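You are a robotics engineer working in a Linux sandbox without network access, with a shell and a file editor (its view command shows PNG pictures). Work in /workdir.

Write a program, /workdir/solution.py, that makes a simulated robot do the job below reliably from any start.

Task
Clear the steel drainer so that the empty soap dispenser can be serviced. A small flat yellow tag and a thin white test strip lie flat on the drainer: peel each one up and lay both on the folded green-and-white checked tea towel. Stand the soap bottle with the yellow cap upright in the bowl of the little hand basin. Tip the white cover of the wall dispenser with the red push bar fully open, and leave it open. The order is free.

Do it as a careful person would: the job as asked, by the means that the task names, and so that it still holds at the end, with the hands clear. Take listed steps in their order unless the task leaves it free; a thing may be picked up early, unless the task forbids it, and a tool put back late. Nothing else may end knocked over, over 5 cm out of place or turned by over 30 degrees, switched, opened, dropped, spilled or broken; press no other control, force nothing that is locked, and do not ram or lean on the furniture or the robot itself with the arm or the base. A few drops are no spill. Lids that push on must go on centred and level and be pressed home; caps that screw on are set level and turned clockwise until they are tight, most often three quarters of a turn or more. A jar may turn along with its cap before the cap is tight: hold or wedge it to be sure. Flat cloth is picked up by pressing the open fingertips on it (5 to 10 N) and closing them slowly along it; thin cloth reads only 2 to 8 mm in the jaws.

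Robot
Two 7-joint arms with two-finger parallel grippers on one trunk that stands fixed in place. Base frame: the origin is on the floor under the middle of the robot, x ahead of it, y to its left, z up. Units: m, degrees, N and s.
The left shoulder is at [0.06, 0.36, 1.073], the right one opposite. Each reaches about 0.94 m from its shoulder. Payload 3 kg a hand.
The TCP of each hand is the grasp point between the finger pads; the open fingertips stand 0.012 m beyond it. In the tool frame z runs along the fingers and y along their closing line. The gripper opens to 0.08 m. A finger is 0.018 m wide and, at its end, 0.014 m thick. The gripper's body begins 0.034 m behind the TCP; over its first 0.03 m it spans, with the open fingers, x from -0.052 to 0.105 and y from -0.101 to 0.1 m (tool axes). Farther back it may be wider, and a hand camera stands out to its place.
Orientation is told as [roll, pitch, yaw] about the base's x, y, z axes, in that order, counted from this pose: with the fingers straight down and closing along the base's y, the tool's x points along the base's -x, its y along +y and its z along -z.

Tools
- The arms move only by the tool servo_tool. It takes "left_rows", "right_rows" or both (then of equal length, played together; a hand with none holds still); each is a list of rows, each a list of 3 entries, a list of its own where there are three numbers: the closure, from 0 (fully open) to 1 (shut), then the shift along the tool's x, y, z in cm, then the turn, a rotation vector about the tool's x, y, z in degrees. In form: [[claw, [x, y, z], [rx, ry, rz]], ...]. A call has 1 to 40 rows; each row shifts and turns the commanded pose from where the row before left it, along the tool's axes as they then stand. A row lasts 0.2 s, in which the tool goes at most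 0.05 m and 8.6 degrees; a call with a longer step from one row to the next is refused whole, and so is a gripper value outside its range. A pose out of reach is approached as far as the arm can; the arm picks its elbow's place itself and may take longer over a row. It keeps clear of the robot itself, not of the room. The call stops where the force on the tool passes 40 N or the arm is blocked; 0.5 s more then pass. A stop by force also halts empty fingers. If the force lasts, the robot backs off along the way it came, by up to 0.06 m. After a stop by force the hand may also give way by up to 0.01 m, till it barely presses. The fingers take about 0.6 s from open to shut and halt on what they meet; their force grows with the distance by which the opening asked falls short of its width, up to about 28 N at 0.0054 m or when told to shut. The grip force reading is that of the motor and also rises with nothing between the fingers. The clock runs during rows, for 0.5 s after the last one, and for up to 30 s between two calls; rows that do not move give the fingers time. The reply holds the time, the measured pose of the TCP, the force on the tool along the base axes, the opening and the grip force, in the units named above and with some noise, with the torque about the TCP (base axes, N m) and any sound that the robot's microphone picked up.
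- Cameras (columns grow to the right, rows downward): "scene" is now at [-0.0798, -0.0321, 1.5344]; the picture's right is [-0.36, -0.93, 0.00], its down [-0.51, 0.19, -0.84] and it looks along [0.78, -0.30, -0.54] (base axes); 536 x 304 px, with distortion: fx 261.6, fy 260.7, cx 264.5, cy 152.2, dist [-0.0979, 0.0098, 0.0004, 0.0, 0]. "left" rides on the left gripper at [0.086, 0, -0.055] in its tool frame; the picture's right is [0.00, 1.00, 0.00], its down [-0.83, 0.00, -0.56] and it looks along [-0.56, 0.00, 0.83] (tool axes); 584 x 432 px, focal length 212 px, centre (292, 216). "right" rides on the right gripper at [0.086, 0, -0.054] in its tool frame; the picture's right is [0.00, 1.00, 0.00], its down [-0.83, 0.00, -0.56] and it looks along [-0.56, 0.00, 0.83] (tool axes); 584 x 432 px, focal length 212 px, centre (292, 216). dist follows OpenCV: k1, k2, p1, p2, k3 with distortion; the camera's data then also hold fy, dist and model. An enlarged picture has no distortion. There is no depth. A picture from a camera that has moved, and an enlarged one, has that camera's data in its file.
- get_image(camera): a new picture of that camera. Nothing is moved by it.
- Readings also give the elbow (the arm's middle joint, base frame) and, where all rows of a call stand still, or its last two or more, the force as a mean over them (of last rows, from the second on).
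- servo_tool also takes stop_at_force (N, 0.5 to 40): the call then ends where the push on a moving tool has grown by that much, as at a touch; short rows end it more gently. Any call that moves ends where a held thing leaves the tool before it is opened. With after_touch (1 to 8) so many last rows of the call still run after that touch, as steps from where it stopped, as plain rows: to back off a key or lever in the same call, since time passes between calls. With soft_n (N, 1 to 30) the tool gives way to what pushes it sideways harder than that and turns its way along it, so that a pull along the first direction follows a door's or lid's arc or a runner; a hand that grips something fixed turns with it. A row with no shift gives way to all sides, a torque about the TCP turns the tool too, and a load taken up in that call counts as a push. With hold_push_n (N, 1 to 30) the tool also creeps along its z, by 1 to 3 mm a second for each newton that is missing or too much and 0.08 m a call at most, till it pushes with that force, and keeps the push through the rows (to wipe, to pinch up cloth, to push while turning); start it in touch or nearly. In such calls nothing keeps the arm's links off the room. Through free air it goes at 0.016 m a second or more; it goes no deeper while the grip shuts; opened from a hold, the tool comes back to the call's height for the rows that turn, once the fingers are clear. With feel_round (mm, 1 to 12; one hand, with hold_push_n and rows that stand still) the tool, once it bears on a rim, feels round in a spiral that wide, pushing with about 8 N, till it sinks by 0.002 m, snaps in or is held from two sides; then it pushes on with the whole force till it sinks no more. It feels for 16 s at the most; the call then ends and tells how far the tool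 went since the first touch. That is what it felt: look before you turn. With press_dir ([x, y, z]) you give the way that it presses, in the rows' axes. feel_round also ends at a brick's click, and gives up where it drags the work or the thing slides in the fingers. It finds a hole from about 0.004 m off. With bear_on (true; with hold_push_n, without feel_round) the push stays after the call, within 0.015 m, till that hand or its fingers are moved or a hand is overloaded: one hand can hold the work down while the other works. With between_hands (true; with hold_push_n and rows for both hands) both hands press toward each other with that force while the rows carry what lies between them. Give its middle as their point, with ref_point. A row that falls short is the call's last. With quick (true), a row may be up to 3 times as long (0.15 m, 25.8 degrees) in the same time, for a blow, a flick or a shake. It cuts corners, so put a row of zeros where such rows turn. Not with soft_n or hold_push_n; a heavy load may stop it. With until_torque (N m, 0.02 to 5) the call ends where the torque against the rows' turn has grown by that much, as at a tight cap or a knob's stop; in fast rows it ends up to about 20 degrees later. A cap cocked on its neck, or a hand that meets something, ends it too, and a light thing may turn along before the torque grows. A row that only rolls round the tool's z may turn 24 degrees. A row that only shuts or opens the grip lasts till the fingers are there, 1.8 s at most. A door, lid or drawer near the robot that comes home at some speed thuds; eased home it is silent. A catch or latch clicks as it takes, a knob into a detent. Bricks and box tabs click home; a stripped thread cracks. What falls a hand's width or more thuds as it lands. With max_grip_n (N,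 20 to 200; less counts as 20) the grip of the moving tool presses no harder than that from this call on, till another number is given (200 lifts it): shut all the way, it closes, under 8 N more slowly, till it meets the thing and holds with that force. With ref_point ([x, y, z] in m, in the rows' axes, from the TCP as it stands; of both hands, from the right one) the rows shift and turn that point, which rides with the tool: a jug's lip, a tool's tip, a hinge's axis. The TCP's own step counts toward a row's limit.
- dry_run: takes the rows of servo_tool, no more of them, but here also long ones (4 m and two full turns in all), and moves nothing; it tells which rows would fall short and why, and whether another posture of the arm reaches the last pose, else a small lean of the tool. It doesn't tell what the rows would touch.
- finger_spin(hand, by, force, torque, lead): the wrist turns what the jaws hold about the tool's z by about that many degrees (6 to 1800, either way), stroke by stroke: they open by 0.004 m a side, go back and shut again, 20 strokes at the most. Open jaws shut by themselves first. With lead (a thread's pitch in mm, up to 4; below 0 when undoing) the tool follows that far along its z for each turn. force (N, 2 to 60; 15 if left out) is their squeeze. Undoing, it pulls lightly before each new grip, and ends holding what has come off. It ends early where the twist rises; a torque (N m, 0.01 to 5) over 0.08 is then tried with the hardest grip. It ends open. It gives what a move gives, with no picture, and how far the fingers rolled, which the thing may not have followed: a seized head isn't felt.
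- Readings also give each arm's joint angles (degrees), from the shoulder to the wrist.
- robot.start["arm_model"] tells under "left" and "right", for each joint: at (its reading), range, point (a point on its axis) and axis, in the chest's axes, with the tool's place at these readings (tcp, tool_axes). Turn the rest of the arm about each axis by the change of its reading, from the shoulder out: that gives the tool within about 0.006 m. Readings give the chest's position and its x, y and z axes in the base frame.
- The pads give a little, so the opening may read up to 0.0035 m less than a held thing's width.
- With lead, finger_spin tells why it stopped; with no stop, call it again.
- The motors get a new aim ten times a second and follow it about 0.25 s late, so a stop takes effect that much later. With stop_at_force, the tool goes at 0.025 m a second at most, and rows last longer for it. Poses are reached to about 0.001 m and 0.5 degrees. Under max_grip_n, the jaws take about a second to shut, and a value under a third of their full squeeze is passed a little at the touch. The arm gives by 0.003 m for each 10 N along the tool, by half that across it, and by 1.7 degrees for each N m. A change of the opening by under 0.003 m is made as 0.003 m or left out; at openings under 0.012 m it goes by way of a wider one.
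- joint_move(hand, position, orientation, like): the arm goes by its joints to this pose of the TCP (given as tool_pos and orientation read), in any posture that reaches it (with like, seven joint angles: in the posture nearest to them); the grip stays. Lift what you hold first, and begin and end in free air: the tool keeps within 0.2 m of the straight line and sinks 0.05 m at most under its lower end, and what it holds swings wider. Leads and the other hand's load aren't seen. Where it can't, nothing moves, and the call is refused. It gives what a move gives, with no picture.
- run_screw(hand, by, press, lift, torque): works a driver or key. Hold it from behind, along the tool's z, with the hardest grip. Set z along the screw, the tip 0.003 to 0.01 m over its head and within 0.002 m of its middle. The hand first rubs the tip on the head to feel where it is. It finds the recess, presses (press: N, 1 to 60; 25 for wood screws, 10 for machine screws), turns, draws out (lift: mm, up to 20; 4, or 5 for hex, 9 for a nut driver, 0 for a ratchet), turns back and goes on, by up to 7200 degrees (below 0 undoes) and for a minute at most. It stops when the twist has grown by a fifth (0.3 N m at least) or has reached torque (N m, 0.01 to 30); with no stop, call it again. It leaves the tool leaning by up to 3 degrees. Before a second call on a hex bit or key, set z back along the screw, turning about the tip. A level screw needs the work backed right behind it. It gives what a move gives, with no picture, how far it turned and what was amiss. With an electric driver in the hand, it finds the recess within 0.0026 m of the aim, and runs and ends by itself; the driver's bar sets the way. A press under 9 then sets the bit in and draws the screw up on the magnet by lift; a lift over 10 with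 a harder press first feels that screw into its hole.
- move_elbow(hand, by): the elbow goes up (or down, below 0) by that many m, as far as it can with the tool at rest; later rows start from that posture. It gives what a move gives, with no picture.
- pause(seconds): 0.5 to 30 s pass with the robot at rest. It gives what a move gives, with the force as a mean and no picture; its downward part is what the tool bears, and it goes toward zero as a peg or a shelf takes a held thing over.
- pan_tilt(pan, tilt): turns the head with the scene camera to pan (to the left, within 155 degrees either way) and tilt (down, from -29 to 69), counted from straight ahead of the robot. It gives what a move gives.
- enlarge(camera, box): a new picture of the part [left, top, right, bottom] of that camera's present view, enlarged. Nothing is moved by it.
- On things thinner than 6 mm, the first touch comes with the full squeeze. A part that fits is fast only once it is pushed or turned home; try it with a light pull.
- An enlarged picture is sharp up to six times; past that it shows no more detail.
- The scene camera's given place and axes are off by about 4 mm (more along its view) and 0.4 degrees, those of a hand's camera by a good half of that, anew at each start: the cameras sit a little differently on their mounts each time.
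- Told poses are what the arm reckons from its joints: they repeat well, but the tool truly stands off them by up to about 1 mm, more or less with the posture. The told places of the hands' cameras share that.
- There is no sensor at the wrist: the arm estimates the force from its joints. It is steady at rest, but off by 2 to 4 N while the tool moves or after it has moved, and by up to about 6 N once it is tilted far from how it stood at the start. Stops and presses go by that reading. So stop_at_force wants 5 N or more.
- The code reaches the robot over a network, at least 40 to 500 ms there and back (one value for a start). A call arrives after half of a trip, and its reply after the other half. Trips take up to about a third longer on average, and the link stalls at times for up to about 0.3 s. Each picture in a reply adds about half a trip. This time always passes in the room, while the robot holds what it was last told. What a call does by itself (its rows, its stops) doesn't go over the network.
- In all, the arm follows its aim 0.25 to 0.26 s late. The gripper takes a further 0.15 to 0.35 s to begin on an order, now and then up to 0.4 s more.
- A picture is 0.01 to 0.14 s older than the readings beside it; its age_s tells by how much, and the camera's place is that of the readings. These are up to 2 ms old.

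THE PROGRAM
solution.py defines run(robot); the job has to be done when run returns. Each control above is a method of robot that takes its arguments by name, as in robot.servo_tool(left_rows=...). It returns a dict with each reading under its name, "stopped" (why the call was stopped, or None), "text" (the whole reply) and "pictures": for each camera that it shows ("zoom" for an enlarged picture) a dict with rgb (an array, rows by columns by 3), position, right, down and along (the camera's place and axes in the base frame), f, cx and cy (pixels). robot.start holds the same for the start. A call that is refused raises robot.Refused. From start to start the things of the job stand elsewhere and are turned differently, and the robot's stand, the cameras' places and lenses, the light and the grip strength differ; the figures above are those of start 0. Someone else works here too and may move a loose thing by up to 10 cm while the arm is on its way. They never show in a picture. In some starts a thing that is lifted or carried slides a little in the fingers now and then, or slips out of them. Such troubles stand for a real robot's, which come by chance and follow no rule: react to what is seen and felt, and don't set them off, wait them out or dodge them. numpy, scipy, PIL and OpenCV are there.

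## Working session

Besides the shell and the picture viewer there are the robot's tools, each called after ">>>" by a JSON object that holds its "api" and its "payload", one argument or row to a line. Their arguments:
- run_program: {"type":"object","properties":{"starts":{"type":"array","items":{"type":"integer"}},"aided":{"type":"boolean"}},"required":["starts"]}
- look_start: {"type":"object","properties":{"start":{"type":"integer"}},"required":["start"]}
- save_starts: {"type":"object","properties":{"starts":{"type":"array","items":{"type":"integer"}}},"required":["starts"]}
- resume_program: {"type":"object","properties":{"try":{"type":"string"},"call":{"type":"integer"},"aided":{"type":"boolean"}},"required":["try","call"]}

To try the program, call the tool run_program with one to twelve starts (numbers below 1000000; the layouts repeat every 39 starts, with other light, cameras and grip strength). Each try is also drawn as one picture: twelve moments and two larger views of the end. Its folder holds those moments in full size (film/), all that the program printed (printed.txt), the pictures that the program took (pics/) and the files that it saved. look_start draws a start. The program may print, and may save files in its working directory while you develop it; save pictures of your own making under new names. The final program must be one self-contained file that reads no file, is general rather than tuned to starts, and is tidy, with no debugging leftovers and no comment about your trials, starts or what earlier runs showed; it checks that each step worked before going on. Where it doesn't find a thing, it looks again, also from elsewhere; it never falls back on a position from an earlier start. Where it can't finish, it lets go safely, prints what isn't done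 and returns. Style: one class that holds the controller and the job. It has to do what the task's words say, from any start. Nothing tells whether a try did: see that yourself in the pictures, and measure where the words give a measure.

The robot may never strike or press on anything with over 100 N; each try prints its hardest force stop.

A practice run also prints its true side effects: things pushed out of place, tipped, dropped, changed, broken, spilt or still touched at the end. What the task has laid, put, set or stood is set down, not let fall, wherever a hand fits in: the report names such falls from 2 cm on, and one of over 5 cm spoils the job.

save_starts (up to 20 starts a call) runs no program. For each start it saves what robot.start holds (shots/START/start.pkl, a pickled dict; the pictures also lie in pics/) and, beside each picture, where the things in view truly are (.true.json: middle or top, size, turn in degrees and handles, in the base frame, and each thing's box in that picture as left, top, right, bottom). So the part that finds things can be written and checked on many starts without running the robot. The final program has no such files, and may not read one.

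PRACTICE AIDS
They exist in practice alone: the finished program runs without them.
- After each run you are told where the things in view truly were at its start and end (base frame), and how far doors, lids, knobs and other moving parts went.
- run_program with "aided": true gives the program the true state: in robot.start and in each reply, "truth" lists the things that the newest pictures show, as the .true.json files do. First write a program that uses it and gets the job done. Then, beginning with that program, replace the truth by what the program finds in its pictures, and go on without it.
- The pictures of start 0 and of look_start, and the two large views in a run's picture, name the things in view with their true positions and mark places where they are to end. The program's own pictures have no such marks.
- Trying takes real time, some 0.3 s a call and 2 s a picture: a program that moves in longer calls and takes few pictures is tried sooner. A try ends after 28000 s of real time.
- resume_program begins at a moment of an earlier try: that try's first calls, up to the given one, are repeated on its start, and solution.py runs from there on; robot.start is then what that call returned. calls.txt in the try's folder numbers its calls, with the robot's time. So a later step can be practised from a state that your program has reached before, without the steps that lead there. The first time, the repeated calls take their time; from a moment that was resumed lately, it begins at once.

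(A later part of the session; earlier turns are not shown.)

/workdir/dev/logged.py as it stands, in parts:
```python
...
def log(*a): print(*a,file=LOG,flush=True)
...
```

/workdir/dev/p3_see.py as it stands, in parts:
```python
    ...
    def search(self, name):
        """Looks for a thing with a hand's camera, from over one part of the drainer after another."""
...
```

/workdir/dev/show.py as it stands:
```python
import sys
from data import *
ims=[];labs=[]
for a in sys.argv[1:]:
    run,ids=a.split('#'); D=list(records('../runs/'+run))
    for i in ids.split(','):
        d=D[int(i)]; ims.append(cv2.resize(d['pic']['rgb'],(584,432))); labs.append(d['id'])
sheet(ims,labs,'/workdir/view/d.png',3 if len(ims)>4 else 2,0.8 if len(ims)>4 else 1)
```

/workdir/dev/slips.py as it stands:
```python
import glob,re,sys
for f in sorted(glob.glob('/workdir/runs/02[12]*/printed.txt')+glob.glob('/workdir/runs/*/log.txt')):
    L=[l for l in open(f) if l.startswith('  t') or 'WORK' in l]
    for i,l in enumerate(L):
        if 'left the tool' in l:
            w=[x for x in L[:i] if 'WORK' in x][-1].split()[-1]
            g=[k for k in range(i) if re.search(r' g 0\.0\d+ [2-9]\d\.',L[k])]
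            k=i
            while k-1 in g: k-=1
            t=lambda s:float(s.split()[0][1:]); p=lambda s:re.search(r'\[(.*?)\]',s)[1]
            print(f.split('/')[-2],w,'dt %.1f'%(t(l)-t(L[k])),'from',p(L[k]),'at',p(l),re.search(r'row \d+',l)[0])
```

>>> {"api": "run_program", "payload": {
  "starts": [1,5,8,9,11,14,25,27,29,30,31,32],
  "aided": true
}}

```text
start 1: the program ran to its end; ended at 271 s after 174 calls; force stops 0; side effects: none; picture: runs/028_start1/film.png
truly, at the start (base frame, m): plastic code tag middle [0.267, -0.176, 0.913], turned 114.0 degrees; folded tea towel middle [0.795, -0.239, 0.92], turned 158.0 degrees; sanitiser test stick middle [0.528, 0.049, 0.914], turned 100.0 degrees; hand soap refill middle [0.354, -0.344, 0.984], turned -49.0 degrees; hand basin top [0.34, -0.746, 0.78], turned -135.0 degrees; hand soap dispenser cover middle [0.474, -0.768, 1.306], turned to 0.0 degrees (shut 0.0, open 85.0)
truly, at the end (base frame, m): plastic code tag middle [0.769, -0.25, 0.93], turned 142.0 degrees; folded tea towel middle [0.795, -0.239, 0.92], turned 158.0 degrees; sanitiser test stick middle [0.805, -0.216, 0.931], turned 128.0 degrees; hand soap refill middle [0.297, -0.78, 0.852], turned -14.0 degrees; hand soap dispenser cover middle [0.447, -0.741, 1.448], turned to 85.0 degrees (shut 0.0, open 85.0); hand soap push bar middle [0.356, -0.65, 1.475], slid to -0.0 (shut 0.0, open 0.012)
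truly, parts that move: hand soap dispenser cover turns from 0 (shut) to 85 (open) degrees: 0 at the start, 0 to 85 on the way, 85 at the end; hand soap push bar slides from 0 (shut) to 12 (open) mm: -0 at the start, -0 to -0 on the way, -0 at the end; hand sanitiser dispenser cover turns from 0 (shut) to 85 (open) degrees: 0 at the start, 0 to 0 on the way, 0 at the end; hand sanitiser push bar slides from 0 (shut) to 12 (open) mm: -0 at the start, -0 to -0 on the way, -0 at the end
The job is done.
room err [-12.2   8.2] yaw 0.12 -> [-0.2  0.5]  -> [ 0.1 -0.3]  | []

start 5: the program ran to its end; ended at 327 s after 225 calls; force stops 0; side effects: none; picture: runs/028_start5/film.png
truly, at the start (base frame, m): plastic code tag middle [0.547, -0.231, 0.913], turned 87.0 degrees; folded tea towel middle [0.965, -0.247, 0.92], turned -9.0 degrees; sanitiser test stick middle [0.775, 0.004, 0.914], turned -134.0 degrees; hand soap refill middle [0.806, -0.489, 0.984], turned 44.0 degrees; hand soap dispenser cover middle [0.757, -0.768, 1.306], turned to 0.0 degrees (shut 0.0, open 85.0)
truly, at the end (base frame, m): plastic code tag middle [0.941, -0.284, 0.93], turned 171.0 degrees; folded tea towel middle [0.965, -0.247, 0.92], turned -9.0 degrees; sanitiser test stick middle [0.962, -0.217, 0.931], turned -160.0 degrees; hand soap refill middle [0.605, -0.764, 0.852], turned 6.0 degrees; hand soap dispenser cover middle [0.73, -0.741, 1.448], turned to 85.0 degrees (shut 0.0, open 85.0)
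truly, parts that move: hand soap dispenser cover turns from 0 (shut) to 85 (open) degrees: 0 at the start, 0 to 85 on the way, 85 at the end; hand soap push bar slides from 0 (shut) to 12 (open) mm: -0 at the start, -0 to -0 on the way, -0 at the end; hand sanitiser dispenser cover turns from 0 (shut) to 85 (open) degrees: 0 at the start, 0 to 0 on the way, 0 at the end; hand sanitiser push bar slides from 0 (shut) to 12 (open) mm: -0 at the start, -0 to -0 on the way, -0 at the end; towel dispenser cover turns from 0 (shut) to 54 (open) degrees: 0 at the start, 0 to 0 on the way, 0 at the end; right door of the right wall cupboard slides from 0 (shut) to 380 (open) mm: 0 at the start, 0 to 0 on the way, 0 at the end
Trouble: the bottle is not in the fingers.
Trouble: the tag is not in the fingers.
The job is done.
room err [-1.6 -0.3] yaw 0.03 -> [ 2.  -0.2]  -> [1.  1.4]  | []

start 8: the program ran to its end; ended at 301 s after 183 calls; force stops 0; side effects: none; picture: runs/028_start8/film.png
truly, at the start (base frame, m): plastic code tag middle [0.489, -0.092, 0.913], turned -79.0 degrees; folded tea towel middle [0.703, -0.24, 0.92], turned -124.0 degrees; sanitiser test stick middle [0.467, 0.049, 0.914], turned -147.0 degrees; hand soap refill middle [0.529, -0.291, 0.984], turned -138.0 degrees; hand basin top [0.411, -0.605, 0.78], turned -135.0 degrees; hand soap dispenser cover middle [0.545, -0.627, 1.306], turned to 0.0 degrees (shut 0.0, open 85.0)
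truly, at the end (base frame, m): plastic code tag middle [0.661, -0.229, 0.93], turned -112.0 degrees; folded tea towel middle [0.703, -0.24, 0.92], turned -124.0 degrees; sanitiser test stick middle [0.714, -0.246, 0.931], turned -95.0 degrees; hand soap refill middle [0.389, -0.622, 0.852], turned -177.0 degrees; hand basin top [0.411, -0.605, 0.78], turned -135.0 degrees; hand soap dispenser cover middle [0.518, -0.6, 1.448], turned to 85.0 degrees (shut 0.0, open 85.0); hand soap push bar middle [0.427, -0.509, 1.475], slid to -0.0 (shut 0.0, open 0.012)
truly, parts that move: hand soap dispenser cover turns from 0 (shut) to 85 (open) degrees: 0 at the start, 0 to 85 on the way, 85 at the end; hand soap push bar slides from 0 (shut) to 12 (open) mm: -0 at the start, -0 to -0 on the way, -0 at the end; hand sanitiser dispenser cover turns from 0 (shut) to 85 (open) degrees: 0 at the start, 0 to 0 on the way, 0 at the end; hand sanitiser push bar slides from 0 (shut) to 12 (open) mm: -0 at the start, -0 to -0 on the way, -0 at the end; right door of the right wall cupboard slides from 0 (shut) to 380 (open) mm: 0 at the start, 0 to 0 on the way, 0 at the end
The job is done.
room err [3.9 0.5] yaw -0.07 -> [ 0.4 -1.9]  -> [ 0.5 -1.2]  | []

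start 9: the program ran to its end; ended at 253 s after 181 calls; force stops 0; side effects: none; picture: runs/028_start9/film.png
truly, at the start (base frame, m): plastic code tag middle [0.533, 0.31, 0.913], turned 153.0 degrees; folded tea towel middle [0.629, 0.779, 0.92], turned -139.0 degrees; sanitiser test stick middle [0.397, 0.373, 0.914], turned 116.0 degrees; hand soap refill middle [0.534, 0.578, 0.984], turned 22.0 degrees; hand soap dispenser cover middle [0.879, 0.092, 1.306], turned to 0.0 degrees (shut 0.0, open 85.0); upper linen drawer middle [0.623, -0.59, 1.074], slid to 0.0 (shut 0.0, open 0.336); hand sanitiser push bar middle [0.841, -0.086, 1.18], slid to -0.0 (shut 0.0, open 0.012); hand sanitiser dispenser cover middle [0.879, -0.086, 1.306], turned to 0.0 degrees (shut 0.0, open 85.0)
truly, at the end (base frame, m): plastic code tag middle [0.615, 0.749, 0.93], turned 145.0 degrees; folded tea towel middle [0.629, 0.779, 0.92], turned -139.0 degrees; sanitiser test stick middle [0.64, 0.803, 0.931], turned 159.0 degrees; hand soap refill middle [0.766, -0.012, 0.852], turned -12.0 degrees; hand soap dispenser cover middle [0.84, 0.092, 1.448], turned to 85.0 degrees (shut 0.0, open 85.0); upper linen drawer middle [0.623, -0.59, 1.074], slid to 0.0 (shut 0.0, open 0.336)
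truly, parts that move: hand soap dispenser cover turns from 0 (shut) to 85 (open) degrees: 0 at the start, 0 to 85 on the way, 85 at the end; upper linen drawer slides from 0 (shut) to 336 (open) mm: 0 at the start, 0 to 0 on the way, 0 at the end; hand sanitiser push bar slides from 0 (shut) to 12 (open) mm: -0 at the start, -0 to -0 on the way, -0 at the end; hand sanitiser dispenser cover turns from 0 (shut) to 85 (open) degrees: 0 at the start, 0 to 0 on the way, 0 at the end; hand soap push bar slides from 0 (shut) to 12 (open) mm: -0 at the start, -0 to -0 on the way, -0 at the end
The job is done.
room err [-4.3  0.5] yaw -0.00 -> [0.8 0.2]  -> [ 0.4 -0.2]  | ['false tag 0.97 #16']

start 11: the program ran to its end; ended at 349 s after 204 calls; force stops 0; side effects: none; picture: runs/028_start11/film.png
truly, at the start (base frame, m): plastic code tag middle [0.38, 0.277, 0.913], turned 140.0 degrees; folded tea towel middle [0.324, 0.531, 0.92], turned 122.0 degrees; sanitiser test stick middle [0.269, 0.34, 0.914], turned -57.0 degrees; hand soap refill middle [0.614, 0.287, 0.984], turned 8.0 degrees; hand basin top [0.718, -0.137, 0.78], turned -90.0 degrees; hand soap dispenser cover middle [0.829, -0.058, 1.306], turned to 0.0 degrees (shut 0.0, open 85.0); hand sanitiser push bar middle [0.791, -0.236, 1.18], slid to -0.0 (shut 0.0, open 0.012); hand sanitiser dispenser cover middle [0.829, -0.236, 1.306], turned to 0.0 degrees (shut 0.0, open 85.0); hand soap push bar middle [0.791, -0.058, 1.18], slid to -0.0 (shut 0.0, open 0.012); upper linen drawer middle [0.573, -0.74, 1.074], slid to 0.0 (shut 0.0, open 0.336)
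truly, at the end (base frame, m): plastic code tag middle [0.351, 0.566, 0.93], turned 138.0 degrees; folded tea towel middle [0.324, 0.531, 0.92], turned 122.0 degrees; sanitiser test stick middle [0.31, 0.523, 0.931], turned -30.0 degrees; hand soap refill middle [0.718, -0.162, 0.852], turned -62.0 degrees; hand soap dispenser cover middle [0.79, -0.058, 1.448], turned to 85.0 degrees (shut 0.0, open 85.0); upper linen drawer middle [0.573, -0.74, 1.074], slid to 0.0 (shut 0.0, open 0.336)
truly, parts that move: hand soap dispenser cover turns from 0 (shut) to 85 (open) degrees: 0 at the start, 0 to 85 on the way, 85 at the end; hand sanitiser push bar slides from 0 (shut) to 12 (open) mm: -0 at the start, -0 to -0 on the way, -0 at the end; hand sanitiser dispenser cover turns from 0 (shut) to 85 (open) degrees: 0 at the start, 0 to 0 on the way, 0 at the end; hand soap push bar slides from 0 (shut) to 12 (open) mm: -0 at the start, -0 to -0 on the way, -0 at the end; upper linen drawer slides from 0 (shut) to 336 (open) mm: 0 at the start, 0 to 0 on the way, 0 at the end; sink tap spout turns from 0 (shut) to 88 (open) degrees: 0 at the start, 0 to 0 on the way, 0 at the end; sink tap lever turns from 0 (shut) to 30 (open) degrees: -0 at the start, -0 to -0 on the way, -0 at the end
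The job is done.
room err [-1.3  2.6] yaw 0.23 -> [-0.6  1.1]  -> [-0.2  0.2]  | ['search strip', 'false strip 0.77 #42', 'false strip 0.73 #48']

start 14: the program ran to its end; ended at 257 s after 175 calls; force stops 0; side effects: none; picture: runs/028_start14/film.png
truly, at the start (base frame, m): plastic code tag middle [0.836, 0.014, 0.913], turned 142.0 degrees; folded tea towel middle [0.893, 0.27, 0.92], turned 60.0 degrees; sanitiser test stick middle [0.709, 0.021, 0.914], turned 98.0 degrees; hand soap refill middle [0.89, -0.155, 0.984], turned 149.0 degrees; hand basin top [0.623, -0.463, 0.78], turned -135.0 degrees; hand soap dispenser cover middle [0.757, -0.485, 1.306], turned to 0.0 degrees (shut 0.0, open 85.0)
truly, at the end (base frame, m): plastic code tag middle [0.868, 0.243, 0.93], turned 149.0 degrees; folded tea towel middle [0.893, 0.27, 0.92], turned 60.0 degrees; sanitiser test stick middle [0.914, 0.283, 0.931], turned 121.0 degrees; hand soap refill middle [0.606, -0.482, 0.852], turned 113.0 degrees; hand soap dispenser cover middle [0.73, -0.458, 1.448], turned to 85.0 degrees (shut 0.0, open 85.0); hand soap push bar middle [0.639, -0.367, 1.475], slid to -0.0 (shut 0.0, open 0.012)
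truly, parts that move: hand soap dispenser cover turns from 0 (shut) to 85 (open) degrees: 0 at the start, 0 to 85 on the way, 85 at the end; hand soap push bar slides from 0 (shut) to 12 (open) mm: -0 at the start, -0 to -0 on the way, -0 at the end; hand sanitiser dispenser cover turns from 0 (shut) to 85 (open) degrees: 0 at the start, 0 to 0 on the way, 0 at the end; hand sanitiser push bar slides from 0 (shut) to 12 (open) mm: -0 at the start, -0 to -0 on the way, -0 at the end
The job is done.
room err [0.7 4.6] yaw 0.22 -> [1.1 0.2]  -> [0.8 1.3]  | []

start 25: the program ran to its end; ended at 304 s after 187 calls; force stops 0; side effects: none; picture: runs/028_start25/film.png
truly, at the start (base frame, m): plastic code tag middle [0.547, -0.19, 0.913], turned -45.0 degrees; folded tea towel middle [0.701, 0.194, 0.92], turned -155.0 degrees; sanitiser test stick middle [0.399, -0.192, 0.914], turned 164.0 degrees; hand soap refill middle [0.501, -0.04, 0.984], turned 163.0 degrees; hand soap dispenser cover middle [0.879, -0.408, 1.306], turned to 0.0 degrees (shut 0.0, open 85.0)
truly, at the end (base frame, m): plastic code tag middle [0.719, 0.23, 0.93], turned -50.0 degrees; folded tea towel middle [0.701, 0.194, 0.92], turned -155.0 degrees; sanitiser test stick middle [0.68, 0.191, 0.931], turned 142.0 degrees; hand soap refill middle [0.764, -0.512, 0.852], turned 128.0 degrees; hand soap dispenser cover middle [0.84, -0.408, 1.448], turned to 85.0 degrees (shut 0.0, open 85.0); hand soap push bar middle [0.712, -0.408, 1.475], slid to -0.0 (shut 0.0, open 0.012); hand sanitiser dispenser cover middle [0.879, -0.586, 1.306], turned to 0.0 degrees (shut 0.0, open 85.0); hand sanitiser push bar middle [0.841, -0.586, 1.18], slid to -0.0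 (shut 0.0, open 0.012)
truly, parts that move: hand soap dispenser cover turns from 0 (shut) to 85 (open) degrees: 0 at the start, 0 to 85 on the way, 85 at the end; hand sanitiser dispenser cover turns from 0 (shut) to 85 (open) degrees: 0 at the start, 0 to 0 on the way, 0 at the end; hand sanitiser push bar slides from 0 (shut) to 12 (open) mm: -0 at the start, -0 to -0 on the way, -0 at the end; hand soap push bar slides from 0 (shut) to 12 (open) mm: -0 at the start, -0 to -0 on the way, -0 at the end; sink tap spout turns from 0 (shut) to 88 (open) degrees: 0 at the start, 0 to 0 on the way, 0 at the end; sink tap lever turns from 0 (shut) to 30 (open) degrees: -0 at the start, -0 to -0 on the way, -0 at the end
Trouble: the hand does not see the strip where it was.
The job is done.
room err [ 3.8 -6.2] yaw -0.54 -> [-0.2 -1.5]  -> [-0.1 -3.3]  | []

start 27: the program ran to its end; ended at 311 s after 196 calls; force stops 0; side effects: none; picture: runs/028_start27/film.png
truly, at the start (base frame, m): plastic code tag middle [0.435, -0.057, 0.913], turned -158.0 degrees; folded tea towel middle [0.766, 0.063, 0.92], turned -147.0 degrees; sanitiser test stick middle [0.539, 0.021, 0.914], turned -161.0 degrees; hand soap refill middle [0.81, -0.339, 0.984], turned -36.0 degrees; hand basin top [0.552, -0.605, 0.78], turned -135.0 degrees; hand soap dispenser cover middle [0.686, -0.627, 1.306], turned to 0.0 degrees (shut 0.0, open 85.0)
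truly, at the end (base frame, m): plastic code tag middle [0.744, 0.101, 0.93], turned -147.0 degrees; folded tea towel middle [0.766, 0.063, 0.92], turned -147.0 degrees; sanitiser test stick middle [0.775, 0.053, 0.931], turned -178.0 degrees; hand soap refill middle [0.53, -0.622, 0.852], turned -70.0 degrees; hand soap dispenser cover middle [0.659, -0.6, 1.448], turned to 85.0 degrees (shut 0.0, open 85.0); hand soap push bar middle [0.568, -0.509, 1.475], slid to -0.0 (shut 0.0, open 0.012)
truly, parts that move: hand soap dispenser cover turns from 0 (shut) to 85 (open) degrees: 0 at the start, 0 to 85 on the way, 85 at the end; hand soap push bar slides from 0 (shut) to 12 (open) mm: -0 at the start, -0 to -0 on the way, -0 at the end; hand sanitiser dispenser cover turns from 0 (shut) to 85 (open) degrees: 0 at the start, 0 to 0 on the way, 0 at the end; hand sanitiser push bar slides from 0 (shut) to 12 (open) mm: -0 at the start, -0 to -0 on the way, -0 at the end
Trouble: the fingers did not get down beside the tag.
The job is done.
room err [-2.6  3.7] yaw 0.37 -> [ 0.2 -0.3]  -> [-0.3 -0.1]  | ['slide tag']

start 29: the program ran to its end; ended at 328 s after 228 calls; force stops 0; side effects: none; picture: runs/028_start29/film.png
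truly, at the start (base frame, m): plastic code tag middle [0.394, 0.361, 0.913], turned -153.0 degrees; folded tea towel middle [0.626, 0.715, 0.92], turned 44.0 degrees; sanitiser test stick middle [0.365, 0.669, 0.914], turned 102.0 degrees; hand soap refill middle [0.604, 0.363, 0.984], turned 95.0 degrees; hand soap dispenser cover middle [0.829, 0.042, 1.306], turned to 0.0 degrees (shut 0.0, open 85.0); hand sanitiser push bar middle [0.791, -0.136, 1.18], slid to -0.0 (shut 0.0, open 0.012); hand sanitiser dispenser cover middle [0.829, -0.136, 1.306], turned to 0.0 degrees (shut 0.0, open 85.0); upper linen drawer middle [0.573, -0.64, 1.074], slid to 0.0 (shut 0.0, open 0.336)
truly, at the end (base frame, m): plastic code tag middle [0.643, 0.674, 0.93], turned -153.0 degrees; folded tea towel middle [0.626, 0.715, 0.92], turned 44.0 degrees; sanitiser test stick middle [0.614, 0.726, 0.931], turned 10.0 degrees; hand soap refill middle [0.713, -0.063, 0.852], turned 58.0 degrees; hand soap dispenser cover middle [0.79, 0.042, 1.448], turned to 85.0 degrees (shut 0.0, open 85.0); upper linen drawer middle [0.573, -0.64, 1.074], slid to 0.0 (shut 0.0, open 0.336)
truly, parts that move: hand soap dispenser cover turns from 0 (shut) to 85 (open) degrees: 0 at the start, 0 to 85 on the way, 85 at the end; hand sanitiser push bar slides from 0 (shut) to 12 (open) mm: -0 at the start, -0 to -0 on the way, -0 at the end; hand sanitiser dispenser cover turns from 0 (shut) to 85 (open) degrees: 0 at the start, 0 to 0 on the way, 0 at the end; upper linen drawer slides from 0 (shut) to 336 (open) mm: 0 at the start, 0 to 0 on the way, 0 at the end; hand soap push bar slides from 0 (shut) to 12 (open) mm: -0 at the start, -0 to -0 on the way, -0 at the end; right door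 of the right wall cupboard slides from 0 (shut) to 380 (open) mm: 0 at the start, 0 to 0 on the way, 0 at the end
Trouble: the tag is not in the fingers.
Trouble: the tag is not in the fingers.
The job is done.
room err [4.4 4. ] yaw 0.27 -> [-0.9  0.9]  -> [0.2 0.6]  | []

start 30: the program ran to its end; ended at 282 s after 205 calls; force stops 0; side effects: none; picture: runs/028_start30/film.png
truly, at the start (base frame, m): plastic code tag middle [0.432, -0.019, 0.913], turned 67.0 degrees; folded tea towel middle [0.751, -0.257, 0.92], turned -32.0 degrees; sanitiser test stick middle [0.578, 0.014, 0.914], turned -168.0 degrees; hand soap refill middle [0.451, -0.338, 0.984], turned -16.0 degrees; hand basin top [0.34, -0.746, 0.78], turned -135.0 degrees; hand soap dispenser cover middle [0.474, -0.768, 1.306], turned to 0.0 degrees (shut 0.0, open 85.0)
truly, at the end (base frame, m): plastic code tag middle [0.712, -0.262, 0.93], turned 71.0 degrees; folded tea towel middle [0.751, -0.257, 0.92], turned -32.0 degrees; sanitiser test stick middle [0.766, -0.278, 0.931], turned -92.0 degrees; hand soap refill middle [0.32, -0.764, 0.852], turned 15.0 degrees; hand soap dispenser cover middle [0.447, -0.741, 1.448], turned to 85.0 degrees (shut 0.0, open 85.0); hand soap push bar middle [0.356, -0.65, 1.475], slid to -0.0 (shut 0.0, open 0.012)
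truly, parts that move: hand soap dispenser cover turns from 0 (shut) to 85 (open) degrees: 0 at the start, 0 to 85 on the way, 85 at the end; hand soap push bar slides from 0 (shut) to 12 (open) mm: -0 at the start, -0 to -0 on the way, -0 at the end; hand sanitiser dispenser cover turns from 0 (shut) to 85 (open) degrees: 0 at the start, 0 to 0 on the way, 0 at the end; hand sanitiser push bar slides from 0 (shut) to 12 (open) mm: -0 at the start, -0 to -0 on the way, -0 at the end
Trouble: the tag is not in the fingers.
The job is done.
room err [0.5 6.8] yaw 0.53 -> [0.1 0.2]  -> [-0.3  1.5]  | []

start 31: the program ran to its end; ended at 332 s after 180 calls; force stops 0; side effects: none; picture: runs/028_start31/film.png
truly, at the start (base frame, m): plastic code tag middle [0.564, 0.067, 0.913], turned -127.0 degrees; folded tea towel middle [0.798, -0.019, 0.92], turned 71.0 degrees; sanitiser test stick middle [0.638, 0.066, 0.914], turned 36.0 degrees; hand soap refill middle [0.699, -0.277, 0.984], turned 109.0 degrees; hand basin top [0.552, -0.605, 0.78], turned -135.0 degrees; hand soap dispenser cover middle [0.686, -0.627, 1.306], turned to 0.0 degrees (shut 0.0, open 85.0)
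truly, at the end (base frame, m): plastic code tag middle [0.763, -0.026, 0.93], turned -107.0 degrees; folded tea towel middle [0.798, -0.019, 0.92], turned 71.0 degrees; sanitiser test stick middle [0.834, -0.038, 0.931], turned 39.0 degrees; hand soap refill middle [0.532, -0.623, 0.852], turned 75.0 degrees; hand soap dispenser cover middle [0.659, -0.6, 1.448], turned to 85.0 degrees (shut 0.0, open 85.0); hand soap push bar middle [0.568, -0.509, 1.475], slid to -0.0 (shut 0.0, open 0.012)
truly, parts that move: hand soap dispenser cover turns from 0 (shut) to 85 (open) degrees: 0 at the start, 0 to 85 on the way, 85 at the end; hand soap push bar slides from 0 (shut) to 12 (open) mm: -0 at the start, -0 to -0 on the way, -0 at the end; hand sanitiser push bar slides from 0 (shut) to 12 (open) mm: -0 at the start, -0 to -0 on the way, -0 at the end; hand sanitiser dispenser cover turns from 0 (shut) to 85 (open) degrees: 0 at the start, 0 to 0 on the way, 0 at the end; towel dispenser cover turns from 0 (shut) to 54 (open) degrees: 0 at the start, 0 to 0 on the way, 0 at the end; right door of the right wall cupboard slides from 0 (shut) to 380 (open) mm: 0 at the start, 0 to 0 on the way, 0 at the end
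The job is done.
room err [-0.3  4. ] yaw 0.37 -> [ 0.9 -0.9]  -> [-0.5  0.3]  | ['slide tag']

start 32: the program ran to its end; ended at 426 s after 272 calls; force stops 0; side effects: none; picture: runs/028_start32/film.png
truly, at the start (base frame, m): plastic code tag middle [0.343, -0.098, 0.913], turned -28.0 degrees; folded tea towel middle [0.771, -0.226, 0.92], turned 25.0 degrees; sanitiser test stick middle [0.479, -0.051, 0.914], turned 173.0 degrees; hand soap refill middle [0.421, -0.334, 0.984], turned -114.0 degrees; hand basin top [0.34, -0.746, 0.78], turned -135.0 degrees; hand soap dispenser cover middle [0.474, -0.768, 1.306], turned to 0.0 degrees (shut 0.0, open 85.0)
truly, at the end (base frame, m): plastic code tag middle [0.752, -0.266, 0.93], turned -52.0 degrees; folded tea towel middle [0.772, -0.226, 0.92], turned 25.0 degrees; sanitiser test stick middle [0.793, -0.229, 0.931], turned 142.0 degrees; hand soap refill middle [0.318, -0.761, 0.852], turned -78.0 degrees; hand soap dispenser cover middle [0.447, -0.741, 1.448], turned to 85.0 degrees (shut 0.0, open 85.0); hand soap push bar middle [0.356, -0.65, 1.475], slid to -0.0 (shut 0.0, open 0.012)
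truly, parts that move: hand soap dispenser cover turns from 0 (shut) to 85 (open) degrees: 0 at the start, 0 to 85 on the way, 85 at the end; hand soap push bar slides from 0 (shut) to 12 (open) mm: -0 at the start, -0 to -0 on the way, -0 at the end; hand sanitiser dispenser cover turns from 0 (shut) to 85 (open) degrees: 0 at the start, 0 to 0 on the way, 0 at the end; hand sanitiser push bar slides from 0 (shut) to 12 (open) mm: -0 at the start, -0 to -0 on the way, -0 at the end
Trouble: the tag is not in the fingers.
Trouble: the fingers did not get down beside the tag.
Trouble: the hand does not see the strip where it was.
The job is done.
room err [3.  0.3] yaw 0.21 -> [-1.9  0.5]  -> [-1.1 -0.2]  | ['slide tag']
```

```bash
cd /workdir/dev; grep -E "see|SURVEY|TROUBLE|WORK|PLAN|FLAG" ../runs/028_start11/log.txt | cut -c1-200 | sed -n 20,90p
```

```text
    see #20 zoom strip NONE all [0.41, 0.39, 0.35]
    see #21 zoom strip NONE all [0.44, 0.42, 0.42]
SURVEY {'towel': ([-0.55, 0.594, 0.912], 30, 'err [3 0 1] -2'), 'tag': ([-0.505, 0.336, 0.912], 140, 'err [0 0 0] 0'), 'bottle': ([-0.169, -0.103, 0.78], -70, 'err [0 1 0] 0')} 0.0 {'bottle'} real 39
=== WORK tag
PLAN left cost 0.39 room 0.044 play 18 8.4s
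    see #22 left tag 0.94 [-0.506  0.336  0.912] 142 err [-1  0  0] 2 all [0.94, 0.4, 0.4]
    see #23 left tag 0.99 [-0.506  0.337  0.912] 140 err [-1  1  0] 0 all [0.99, 0.4, 0.4]
    see #24 left towel 0.67 [-0.552  0.593  0.912] 32 err [ 1 -1  1] 0 all [0.67, 0.62, 0.6]
PLAN left cost 0.17 room 0.061 play 21 0.0s
    see #25 left towel 0.84 [-0.552  0.595  0.912] 30 err [1 1 1] -1 all [0.84, 0.7, 0.69]
    see #25 left tag 1.00 [-0.534  0.626  0.929] 138 err [-1  1  0] 0 all [1.0, 0.26, 0.25]
    see #26 zoom towel 0.57 [-0.55   0.594  0.912] 31 err [3 0 1] 0 all [0.57, 0.5, 0.45]
    see #27 zoom bottle 0.98 [-0.169 -0.103  0.78 ] -70 err [0 1 0] 0 all [0.98, 0.32, 0.27]
    see #28 zoom tag 1.00 [-0.534  0.625  0.929] 138 err [-1  0  0] 0 all [1.0, 0.29, 0.28]
    see #30 zoom strip NONE all [0.63, 0.47, 0.43]
    see #31 zoom strip NONE all [0.42, 0.39, 0.38]
    see #32 zoom strip NONE all [0.55, 0.53, 0.52]
    see #33 zoom strip NONE all [0.52, 0.51, 0.5]
SURVEY {'towel': ([-0.55, 0.594, 0.912], 31, 'err [3 0 1] 0'), 'bottle': ([-0.169, -0.103, 0.78], -70, 'err [0 1 0] 0'), 'tag': ([-0.534, 0.625, 0.929], 138, 'err [-1  0  0] 0')} 0.0 {'towel', 'bottle
=== WORK strip
FLAG search strip
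PLAN right cost 0.00 room 0.125 play 46 0.0s
    see #34 right strip NONE all [0.57, 0.54, 0.53]
    see #34 right strip 0.95 [-0.618  0.399  0.912] 302 err [-2 -1  0] -0 all [0.95, 0.56, 0.53]
    see #34 right strip NONE all []
    see #34 right strip NONE all [0.41, 0.4, 0.4]
PLAN left cost 1.48 room 0.026 play 17 2.5s
    see #35 left strip 0.99 [-0.618  0.399  0.912] 302 err [-2  0  0] -0 all [0.99, 0.55, 0.55]
    see #36 left strip 0.99 [-0.616  0.4    0.912] 303 err [0 1 0] 0 all [0.99, 0.68, 0.63]
    see #37 left towel 0.63 [-0.554  0.597  0.912] 30 err [-1  3  1] -1 all [0.63, 0.53, 0.51]
    see #37 left tag 0.90 [-0.534  0.626  0.929] 138 err [-1  1  0] 0 all [0.9, 0.5, 0.25]
PLAN left cost 0.45 room 0.050 play 23 0.0s
    see #38 left towel 0.70 [-0.557  0.595  0.912] 31 err [-4  1  1] -1 all [0.7, 0.6, 0.58]
    see #38 left tag 1.00 [-0.534  0.626  0.929] 138 err [-1  1  0] 0 all [1.0, 0.41, 0.24]
    see #38 left strip 1.00 [-0.575  0.582  0.929] 330 err [-1  0  0] -0 all [1.0, 0.58, 0.57]
    see #39 zoom towel 0.47 [-0.553  0.592  0.912] 31 err [ 0 -2  1] -1 all [0.47, 0.4, 0.37]
    see #40 zoom bottle 0.97 [-0.169 -0.103  0.78 ] -70 err [0 1 0] 0 all [0.97, 0.31, 0.28]
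    see #41 zoom tag 1.00 [-0.535  0.626  0.929] 138 err [-2  1  0] 0 all [1.0, 0.3, 0.27]
    see #42 zoom strip 0.77 [-0.551  0.608  0.929] 300 err [24 26  0] -30 all [0.77, 0.62, 0.55]
FLAG false strip 0.77 #42
SURVEY {'towel': ([-0.553, 0.592, 0.912], 31, 'err [ 0 -2  1] -1'), 'bottle': ([-0.169, -0.103, 0.78], -70, 'err [0 1 0] 0'), 'tag': ([-0.535, 0.626, 0.929], 138, 'err [-2  1  0] 0'), 'strip': ([-0.55
=== WORK cover
PLAN right cost 0.00 room 0.019 play 25 0.7s
    see #45 zoom towel 0.48 [-0.552  0.594  0.912] 30 err [ 2 -1  1] -2 all [0.48, 0.4, 0.38]
    see #46 zoom bottle 0.98 [-0.169 -0.103  0.78 ] -70 err [0 0 0] 0 all [0.98, 0.31, 0.29]
    see #47 zoom tag 0.99 [-0.534  0.626  0.929] 138 err [0 1 0] 0 all [0.99, 0.29, 0.28]
    see #48 zoom strip 0.73 [-0.55   0.607  0.929] 301 err [25 23  0] -29 all [0.73, 0.66, 0.53]
FLAG false strip 0.73 #48
SURVEY {'towel': ([-0.552, 0.594, 0.912], 30, 'err [ 2 -1  1] -2'), 'bottle': ([-0.169, -0.103, 0.78], -70, 'err [0 0 0] 0'), 'tag': ([-0.534, 0.626, 0.929], 138, 'err [0 1 0] 0'), 'strip': ([-0.55, 0
```

```bash
cd /workdir/dev; grep -B9 "TROUBLE the fingers did not" ../runs/028_start27/log.txt ../runs/028_start32/log.txt ../runs/027_start21/log.txt -h | cut -c1-200; python slips.py | grep 028; grep -B2 -A3 "FLAG" ../runs/028_start9/log.txt | cut -c1-200
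```

```text
  t101.1 joint l [-0.6557  0.3962  1.0791] q [12, 2, 20, 115, -4, 64, -89] F [-0.1  2.5  0.9] g 0.08 0.0 clr 0.169 dq 7 de 0.002
  t102.6 joint l [-0.6295  0.2478  1.024 ] q [11, 8, 36, 118, -6, 56, -108] F [0.8 1.5 0.8] g 0.08 0.1 clr 0.131 dq 0 de 0.002
  t104.9 servo l [-0.6285  0.2473  1.0244] q [11, 8, 36, 118, -6, 56, -108] F [0.4 0.8 0.1] g 0.056 0.0 clr 0.132
    see #15 left tag 0.98 [-0.638  0.231  0.912] 66 err [0 2 0] -1 all [0.98]
  t106.8 servo l [-0.629   0.2499  0.9683] q [12, 13, 35, 121, -10, 49, -106] F [0.6 0.9 0.9] g 0.056 0.1 clr 0.076
    see #16 left tag 0.82 [-0.638  0.231  0.912] 66 err [0 2 0] -1 all [0.82]
  t108.5 servo l [-0.6292  0.2499  0.9458] q [12, 15, 34, 122, -12, 46, -105] F [ 1.  -0.3  0.5] g 0.056 0.1 clr 0.054
  t110.7 servo l [-0.6291  0.2494  0.9319] q [13, 17, 34, 122, -13, 45, -104] F [0.6 0.3 2. ] g 0.056 0.1 clr 0.041 stopped in row 6 (left hand): the force on the tool changed ..
TOUCH 0.007899999999999907
TROUBLE the fingers did not get down beside the tag
--
  t170.2 joint r [-0.4458  0.5148  1.143 ] q [14, 2, 9, 104, 5, 81, -109] F [ 1.1 -0.7  1.6] g 0.0 20.2 clr 0.080 dq 1 de 0.001
  t171.7 joint r [-0.3403  0.5114  1.0242] q [10, 10, 5, 112, -1, 57, -116] F [1.6 0.6 0.5] g 0.0 20.1 clr 0.114 dq 4 de 0.004
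  t173.4 servo r [-0.3403  0.5111  1.0239] q [10, 10, 5, 112, -1, 57, -116] F [1.4 0.3 0.1] g 0.0564 0.0 clr 0.115
    see #25 right tag 0.96 [-0.316  0.511  0.912] -4 err [1 0 0] 0 all [0.96]
  t175.3 servo r [-0.3369  0.5121  0.9692] q [14, 15, 1, 115, 0, 50, -116] F [ 0.5 -0.8  1. ] g 0.0564 0.0 clr 0.089
    see #26 right tag 0.71 [-0.315  0.511  0.912] -8 err [2 0 0] -4 all [0.71, 0.4]
  t176.9 servo r [-0.3355  0.5128  0.9458] q [14, 17, 1, 116, 0, 48, -112] F [ 2.5 -1.8 -0.1] g 0.0564 0.0 clr 0.066
  t179.0 servo r [-0.3355  0.5143  0.9363] q [14, 18, 1, 116, 0, 46, -112] F [ 0.8 -3.   1.5] g 0.0564 0.1 clr 0.055 stopped in row 6 (right hand): the force on the tool changed..
TOUCH 0.012299999999999978
TROUBLE the fingers did not get down beside the tag
--
PLAN left cost 0.65 room 0.044 play 25 0.3s
  t152.4 joint l [-0.5326  0.5634  1.0241] q [-74, 62, 114, 144, -55, 80, 4] F [-0.2 -0.7  0.3] g 0.0559 0.0 clr 0.143 dq 1 de 0.006
  t153.5 servo l [-0.5328  0.5634  1.0241] q [-74, 62, 114, 144, -55, 80, 4] F [-0.3 -0.6  0.3] g 0.0559 0.0 clr 0.144
    see #25 left tag 0.99 [-0.54   0.582  0.912] 110 err [0 1 0] 2 all [0.99]
  t155.0 servo l [-0.5334  0.5624  0.9692] q [-72, 61, 106, 148, -62, 74, 5] F [ 0.9 -0.2  1.4] g 0.0559 0.1 clr 0.089
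    see #26 left tag 0.99 [-0.54   0.582  0.912] 108 err [0 1 0] -0 all [0.99]
  t156.4 servo l [-0.5344  0.5622  0.9456] q [-71, 61, 102, 149, -64, 71, 4] F [0.4 0.1 1.5] g 0.0559 0.0 clr 0.066
  t158.1 servo l [-0.534   0.5617  0.9378] q [-71, 60, 101, 149, -65, 70, 4] F [ 0.9 -0.3  0.8] g 0.0559 0.0 clr 0.058 stopped in row 5 (left hand): the force on the tool changed ..
TOUCH 0.013799999999999923
TROUBLE the fingers did not get down beside the tag
028_start29 tag dt 3.1 from -0.491   0.3208  0.9263 at -0.402   0.4327  0.962  row 8
028_start29 tag dt 2.9 from -0.4201  0.4097  0.9245 at -0.3415  0.5089  0.9591 row 7
028_start30 tag dt 0.0 from -0.4709  0.5138  0.9583 at -0.4709  0.5138  0.9583 row 8
028_start32 tag dt 5.6 from -0.6216  0.3836  0.9242 at -0.2889  0.5224  0.9583 row 19
028_start32 tag dt 7.0 from -0.3334  0.4849  0.9245 at -0.2132  0.5524  0.9456 row 5
028_start5 bottle dt 1.2 from -0.2207  0.2353  1.0531 at -0.2208  0.2354  1.0876 row 2
028_start5 tag dt 1.2 from -0.5955  0.2413  0.9267 at -0.5956  0.2408  0.9624 row 2
  t103.1 servo l [-0.4238  0.2282  0.9691] q [4, -7, 1, 143, 0, 44, -23] F [-1.6 -2.   0.6] g 0.0562 0.1 clr 0.077
    see #16 left tag 0.97 [-0.402  0.228  0.912] 152 err [ -9 -29   0] -0 all [0.97, 0.4]
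FLAG false tag 0.97 #16
  t104.0 servo l [-0.4195  0.2381  0.9685] q [4, -6, 0, 143, 0, 44, -24] F [-0.6 -0.9 -0.6] g 0.0562 0.0 clr 0.076
    see #17 left tag 0.84 [-0.383  0.29   0.912] 152 err [-1  1  0] -0 all [0.84, 0.4, 0.4]
  t105.1 servo l [-0.4257  0.2273  1.0239] q [4, -13, 1, 140, 0, 52, -23] F [-0.5 -1.2 -0.6] g 0.0562 0.0 clr 0.132
```

```bash
cd /workdir/dev; cat > taggrip.py <<'E'
import glob,re,sys
rows=[]
for f in sorted(glob.glob('/workdir/runs/*/log.txt')):
    L=open(f).read().split('=== WORK ')
    for w in L:
        if not w.startswith('tag'): continue
        ls=[l for l in w.split('=== END')[0].split('\n')]
        g=[(l,re.search(r' g (0\.0\d+) ([1-9]\d\.\d)',l)) for l in ls if l.startswith('  t')]
        g=[(l,m) for l,m in g if m and 0.03<float(m[1])<0.045]
        if not g: continue
        z=float(re.search(r'\[(.*?)\]',g[0][0])[1].split()[2])
        touch=[l for l in ls if l.startswith('TOUCH')]
        rows.append(('left the tool' in w.split('=== END')[0],f.split('/')[-2],z,[float(m[1]) for l,m in g],g[0][1][2],touch[0][6:12]))
for r in sorted(rows): print(*r)
E
python taggrip.py; python show.py 028_start11#30,34,42,38
```

```text
Traceback (most recent call last):
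  File "/workdir/dev/taggrip.py", line 13, in <module>
    rows.append(('left the tool' in w.split('=== END')[0],f.split('/')[-2],z,[float(m[1]) for l,m in g],g[0][1][2],touch[0][6:12]))
                                                                                                                   ~~~~~^^^
IndexError: list index out of range
```

View /workdir/view/d.png

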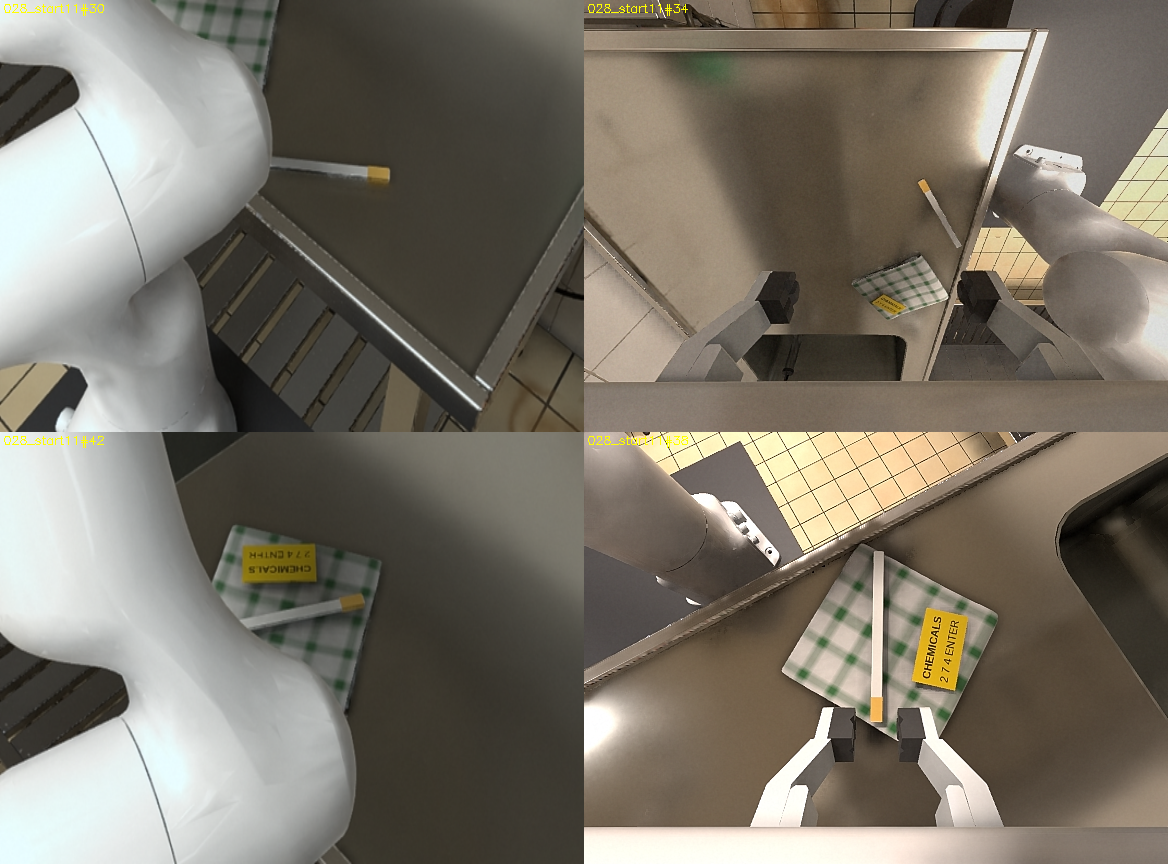

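```bash
cd /workdir/dev; sed -i "s/touch\[0\]\[6:12\]/(touch or [''])[0][6:12]/; s/\[float(m\[1\]) for l,m in g\]/g[0][1][1],g[min(2,len(g)-1)][1][1]/" taggrip.py; python taggrip.py | awk '{printf "%s %s z%s g%s/%s F%s t%s | ", substr($1,1,1),$2,$3,$4,$5,$6,$7; if(NR%3==0) print ""}'
```

```text
F 025_start0 z0.9248 g0.0389/0.0389 F28.0 t | F 025_start7 z0.9243 g0.0389/0.0389 F34.9 t | F 026_start0 z0.9246 g0.0389/0.0389 F28.3 t | 
F 026_start10 z0.9241 g0.0388/0.0388 F36.1 t | F 026_start10 z0.9245 g0.0388/0.0388 F36.6 t | F 026_start12 z0.9234 g0.0389/0.0389 F31.1 t | 
F 026_start13 z0.924 g0.0392/0.0392 F21.0 t | F 026_start15 z0.9266 g0.0389/0.0385 F42.1 t | F 026_start18 z0.9251 g0.039/0.0387 F43.1 t | 
F 026_start2 z0.9259 g0.0387/0.0387 F41.2 t | F 026_start3 z0.9271 g0.0389/0.0389 F20.4 t | F 026_start4 z0.9241 g0.0388/0.0388 F42.0 t | 
F 026_start6 z0.9268 g0.0388/0.0388 F33.9 t | F 026_start7 z0.9245 g0.0389/0.0389 F35.6 t | F 027_start16 z0.9249 g0.0386/0.0386 F40.8 t0.0005 | 
F 027_start19 z0.9246 g0.039/0.039 F27.1 t0.0005 | F 027_start2 z0.9265 g0.0387/0.0387 F41.0 t0.0003 | F 027_start22 z0.9246 g0.0386/0.0386 F44.2 t0.0004 | 
F 027_start23 z0.9243 g0.0387/0.0387 F33.9 t0.0002 | F 027_start24 z0.9237 g0.0388/0.0388 F31.7 t-0.000 | F 027_start26 z0.925 g0.0389/0.0389 F27.9 t0.0010 | 
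F 027_start28 z0.9263 g0.0386/0.0386 F33.9 t0.0003 | F 027_start3 z0.927 g0.0392/0.0392 F19.6 t0.0001 | F 027_start4 z0.924 g0.0388/0.0388 F42.0 t-9.999 | 
F 028_start1 z0.9272 g0.0387/0.0387 F38.0 t0.0002 | F 028_start11 z0.9261 g0.0388/0.0388 F42.9 t0.0001 | F 028_start14 z0.9271 g0.0388/0.0388 F29.3 t0.0002 | 
F 028_start25 z0.9247 g0.0387/0.0387 F42.9 t0.0005 | F 028_start27 z0.9243 g0.039/0.039 F21.5 t9.9999 | F 028_start29 z0.925 g0.0387/0.0387 F42.4 t0.0006 | 
F 028_start30 z0.9246 g0.0389/0.0389 F35.4 t0.0004 | F 028_start31 z0.9243 g0.0391/0.0391 F21.0 t0.0006 | F 028_start5 z0.9267 g0.0389/0.0389 F25.1 t-0.000 | 
F 028_start8 z0.924 g0.0386/0.0386 F44.9 t0.0 | F 028_start9 z0.9242 g0.0387/0.0387 F45.3 t0.0001 | T 026_start20 z0.9245 g0.039/0.039 F24.3 t | 
T 027_start17 z0.9243 g0.0389/0.0389 F31.8 t0.0002 | T 027_start17 z0.9243 g0.039/0.039 F32.1 t9.9999 | T 027_start21 z0.9243 g0.0386/0.0386 F41.1 t0.0002 | 
T 027_start21 z0.9246 g0.0386/0.0386 F40.8 t0.0003 | T 027_start22 z0.9273 g0.0386/0.0386 F43.9 t0.0002 | T 028_start29 z0.9245 g0.0387/0.0387 F42.9 t0.0004 | 
T 028_start29 z0.9263 g0.0385/0.0385 F43.2 t0.0002 | T 028_start30 z0.9244 g0.0389/0.0389 F35.8 t0.0003 | T 028_start32 z0.9242 g0.039/0.039 F26.1 t0.0002 | 
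T 028_start32 z0.9245 g0.039/0.0389 F25.8 t0.0001 | T 028_start5 z0.9267 g0.0389/0.0389 F25.5 t-0.000 | 
```

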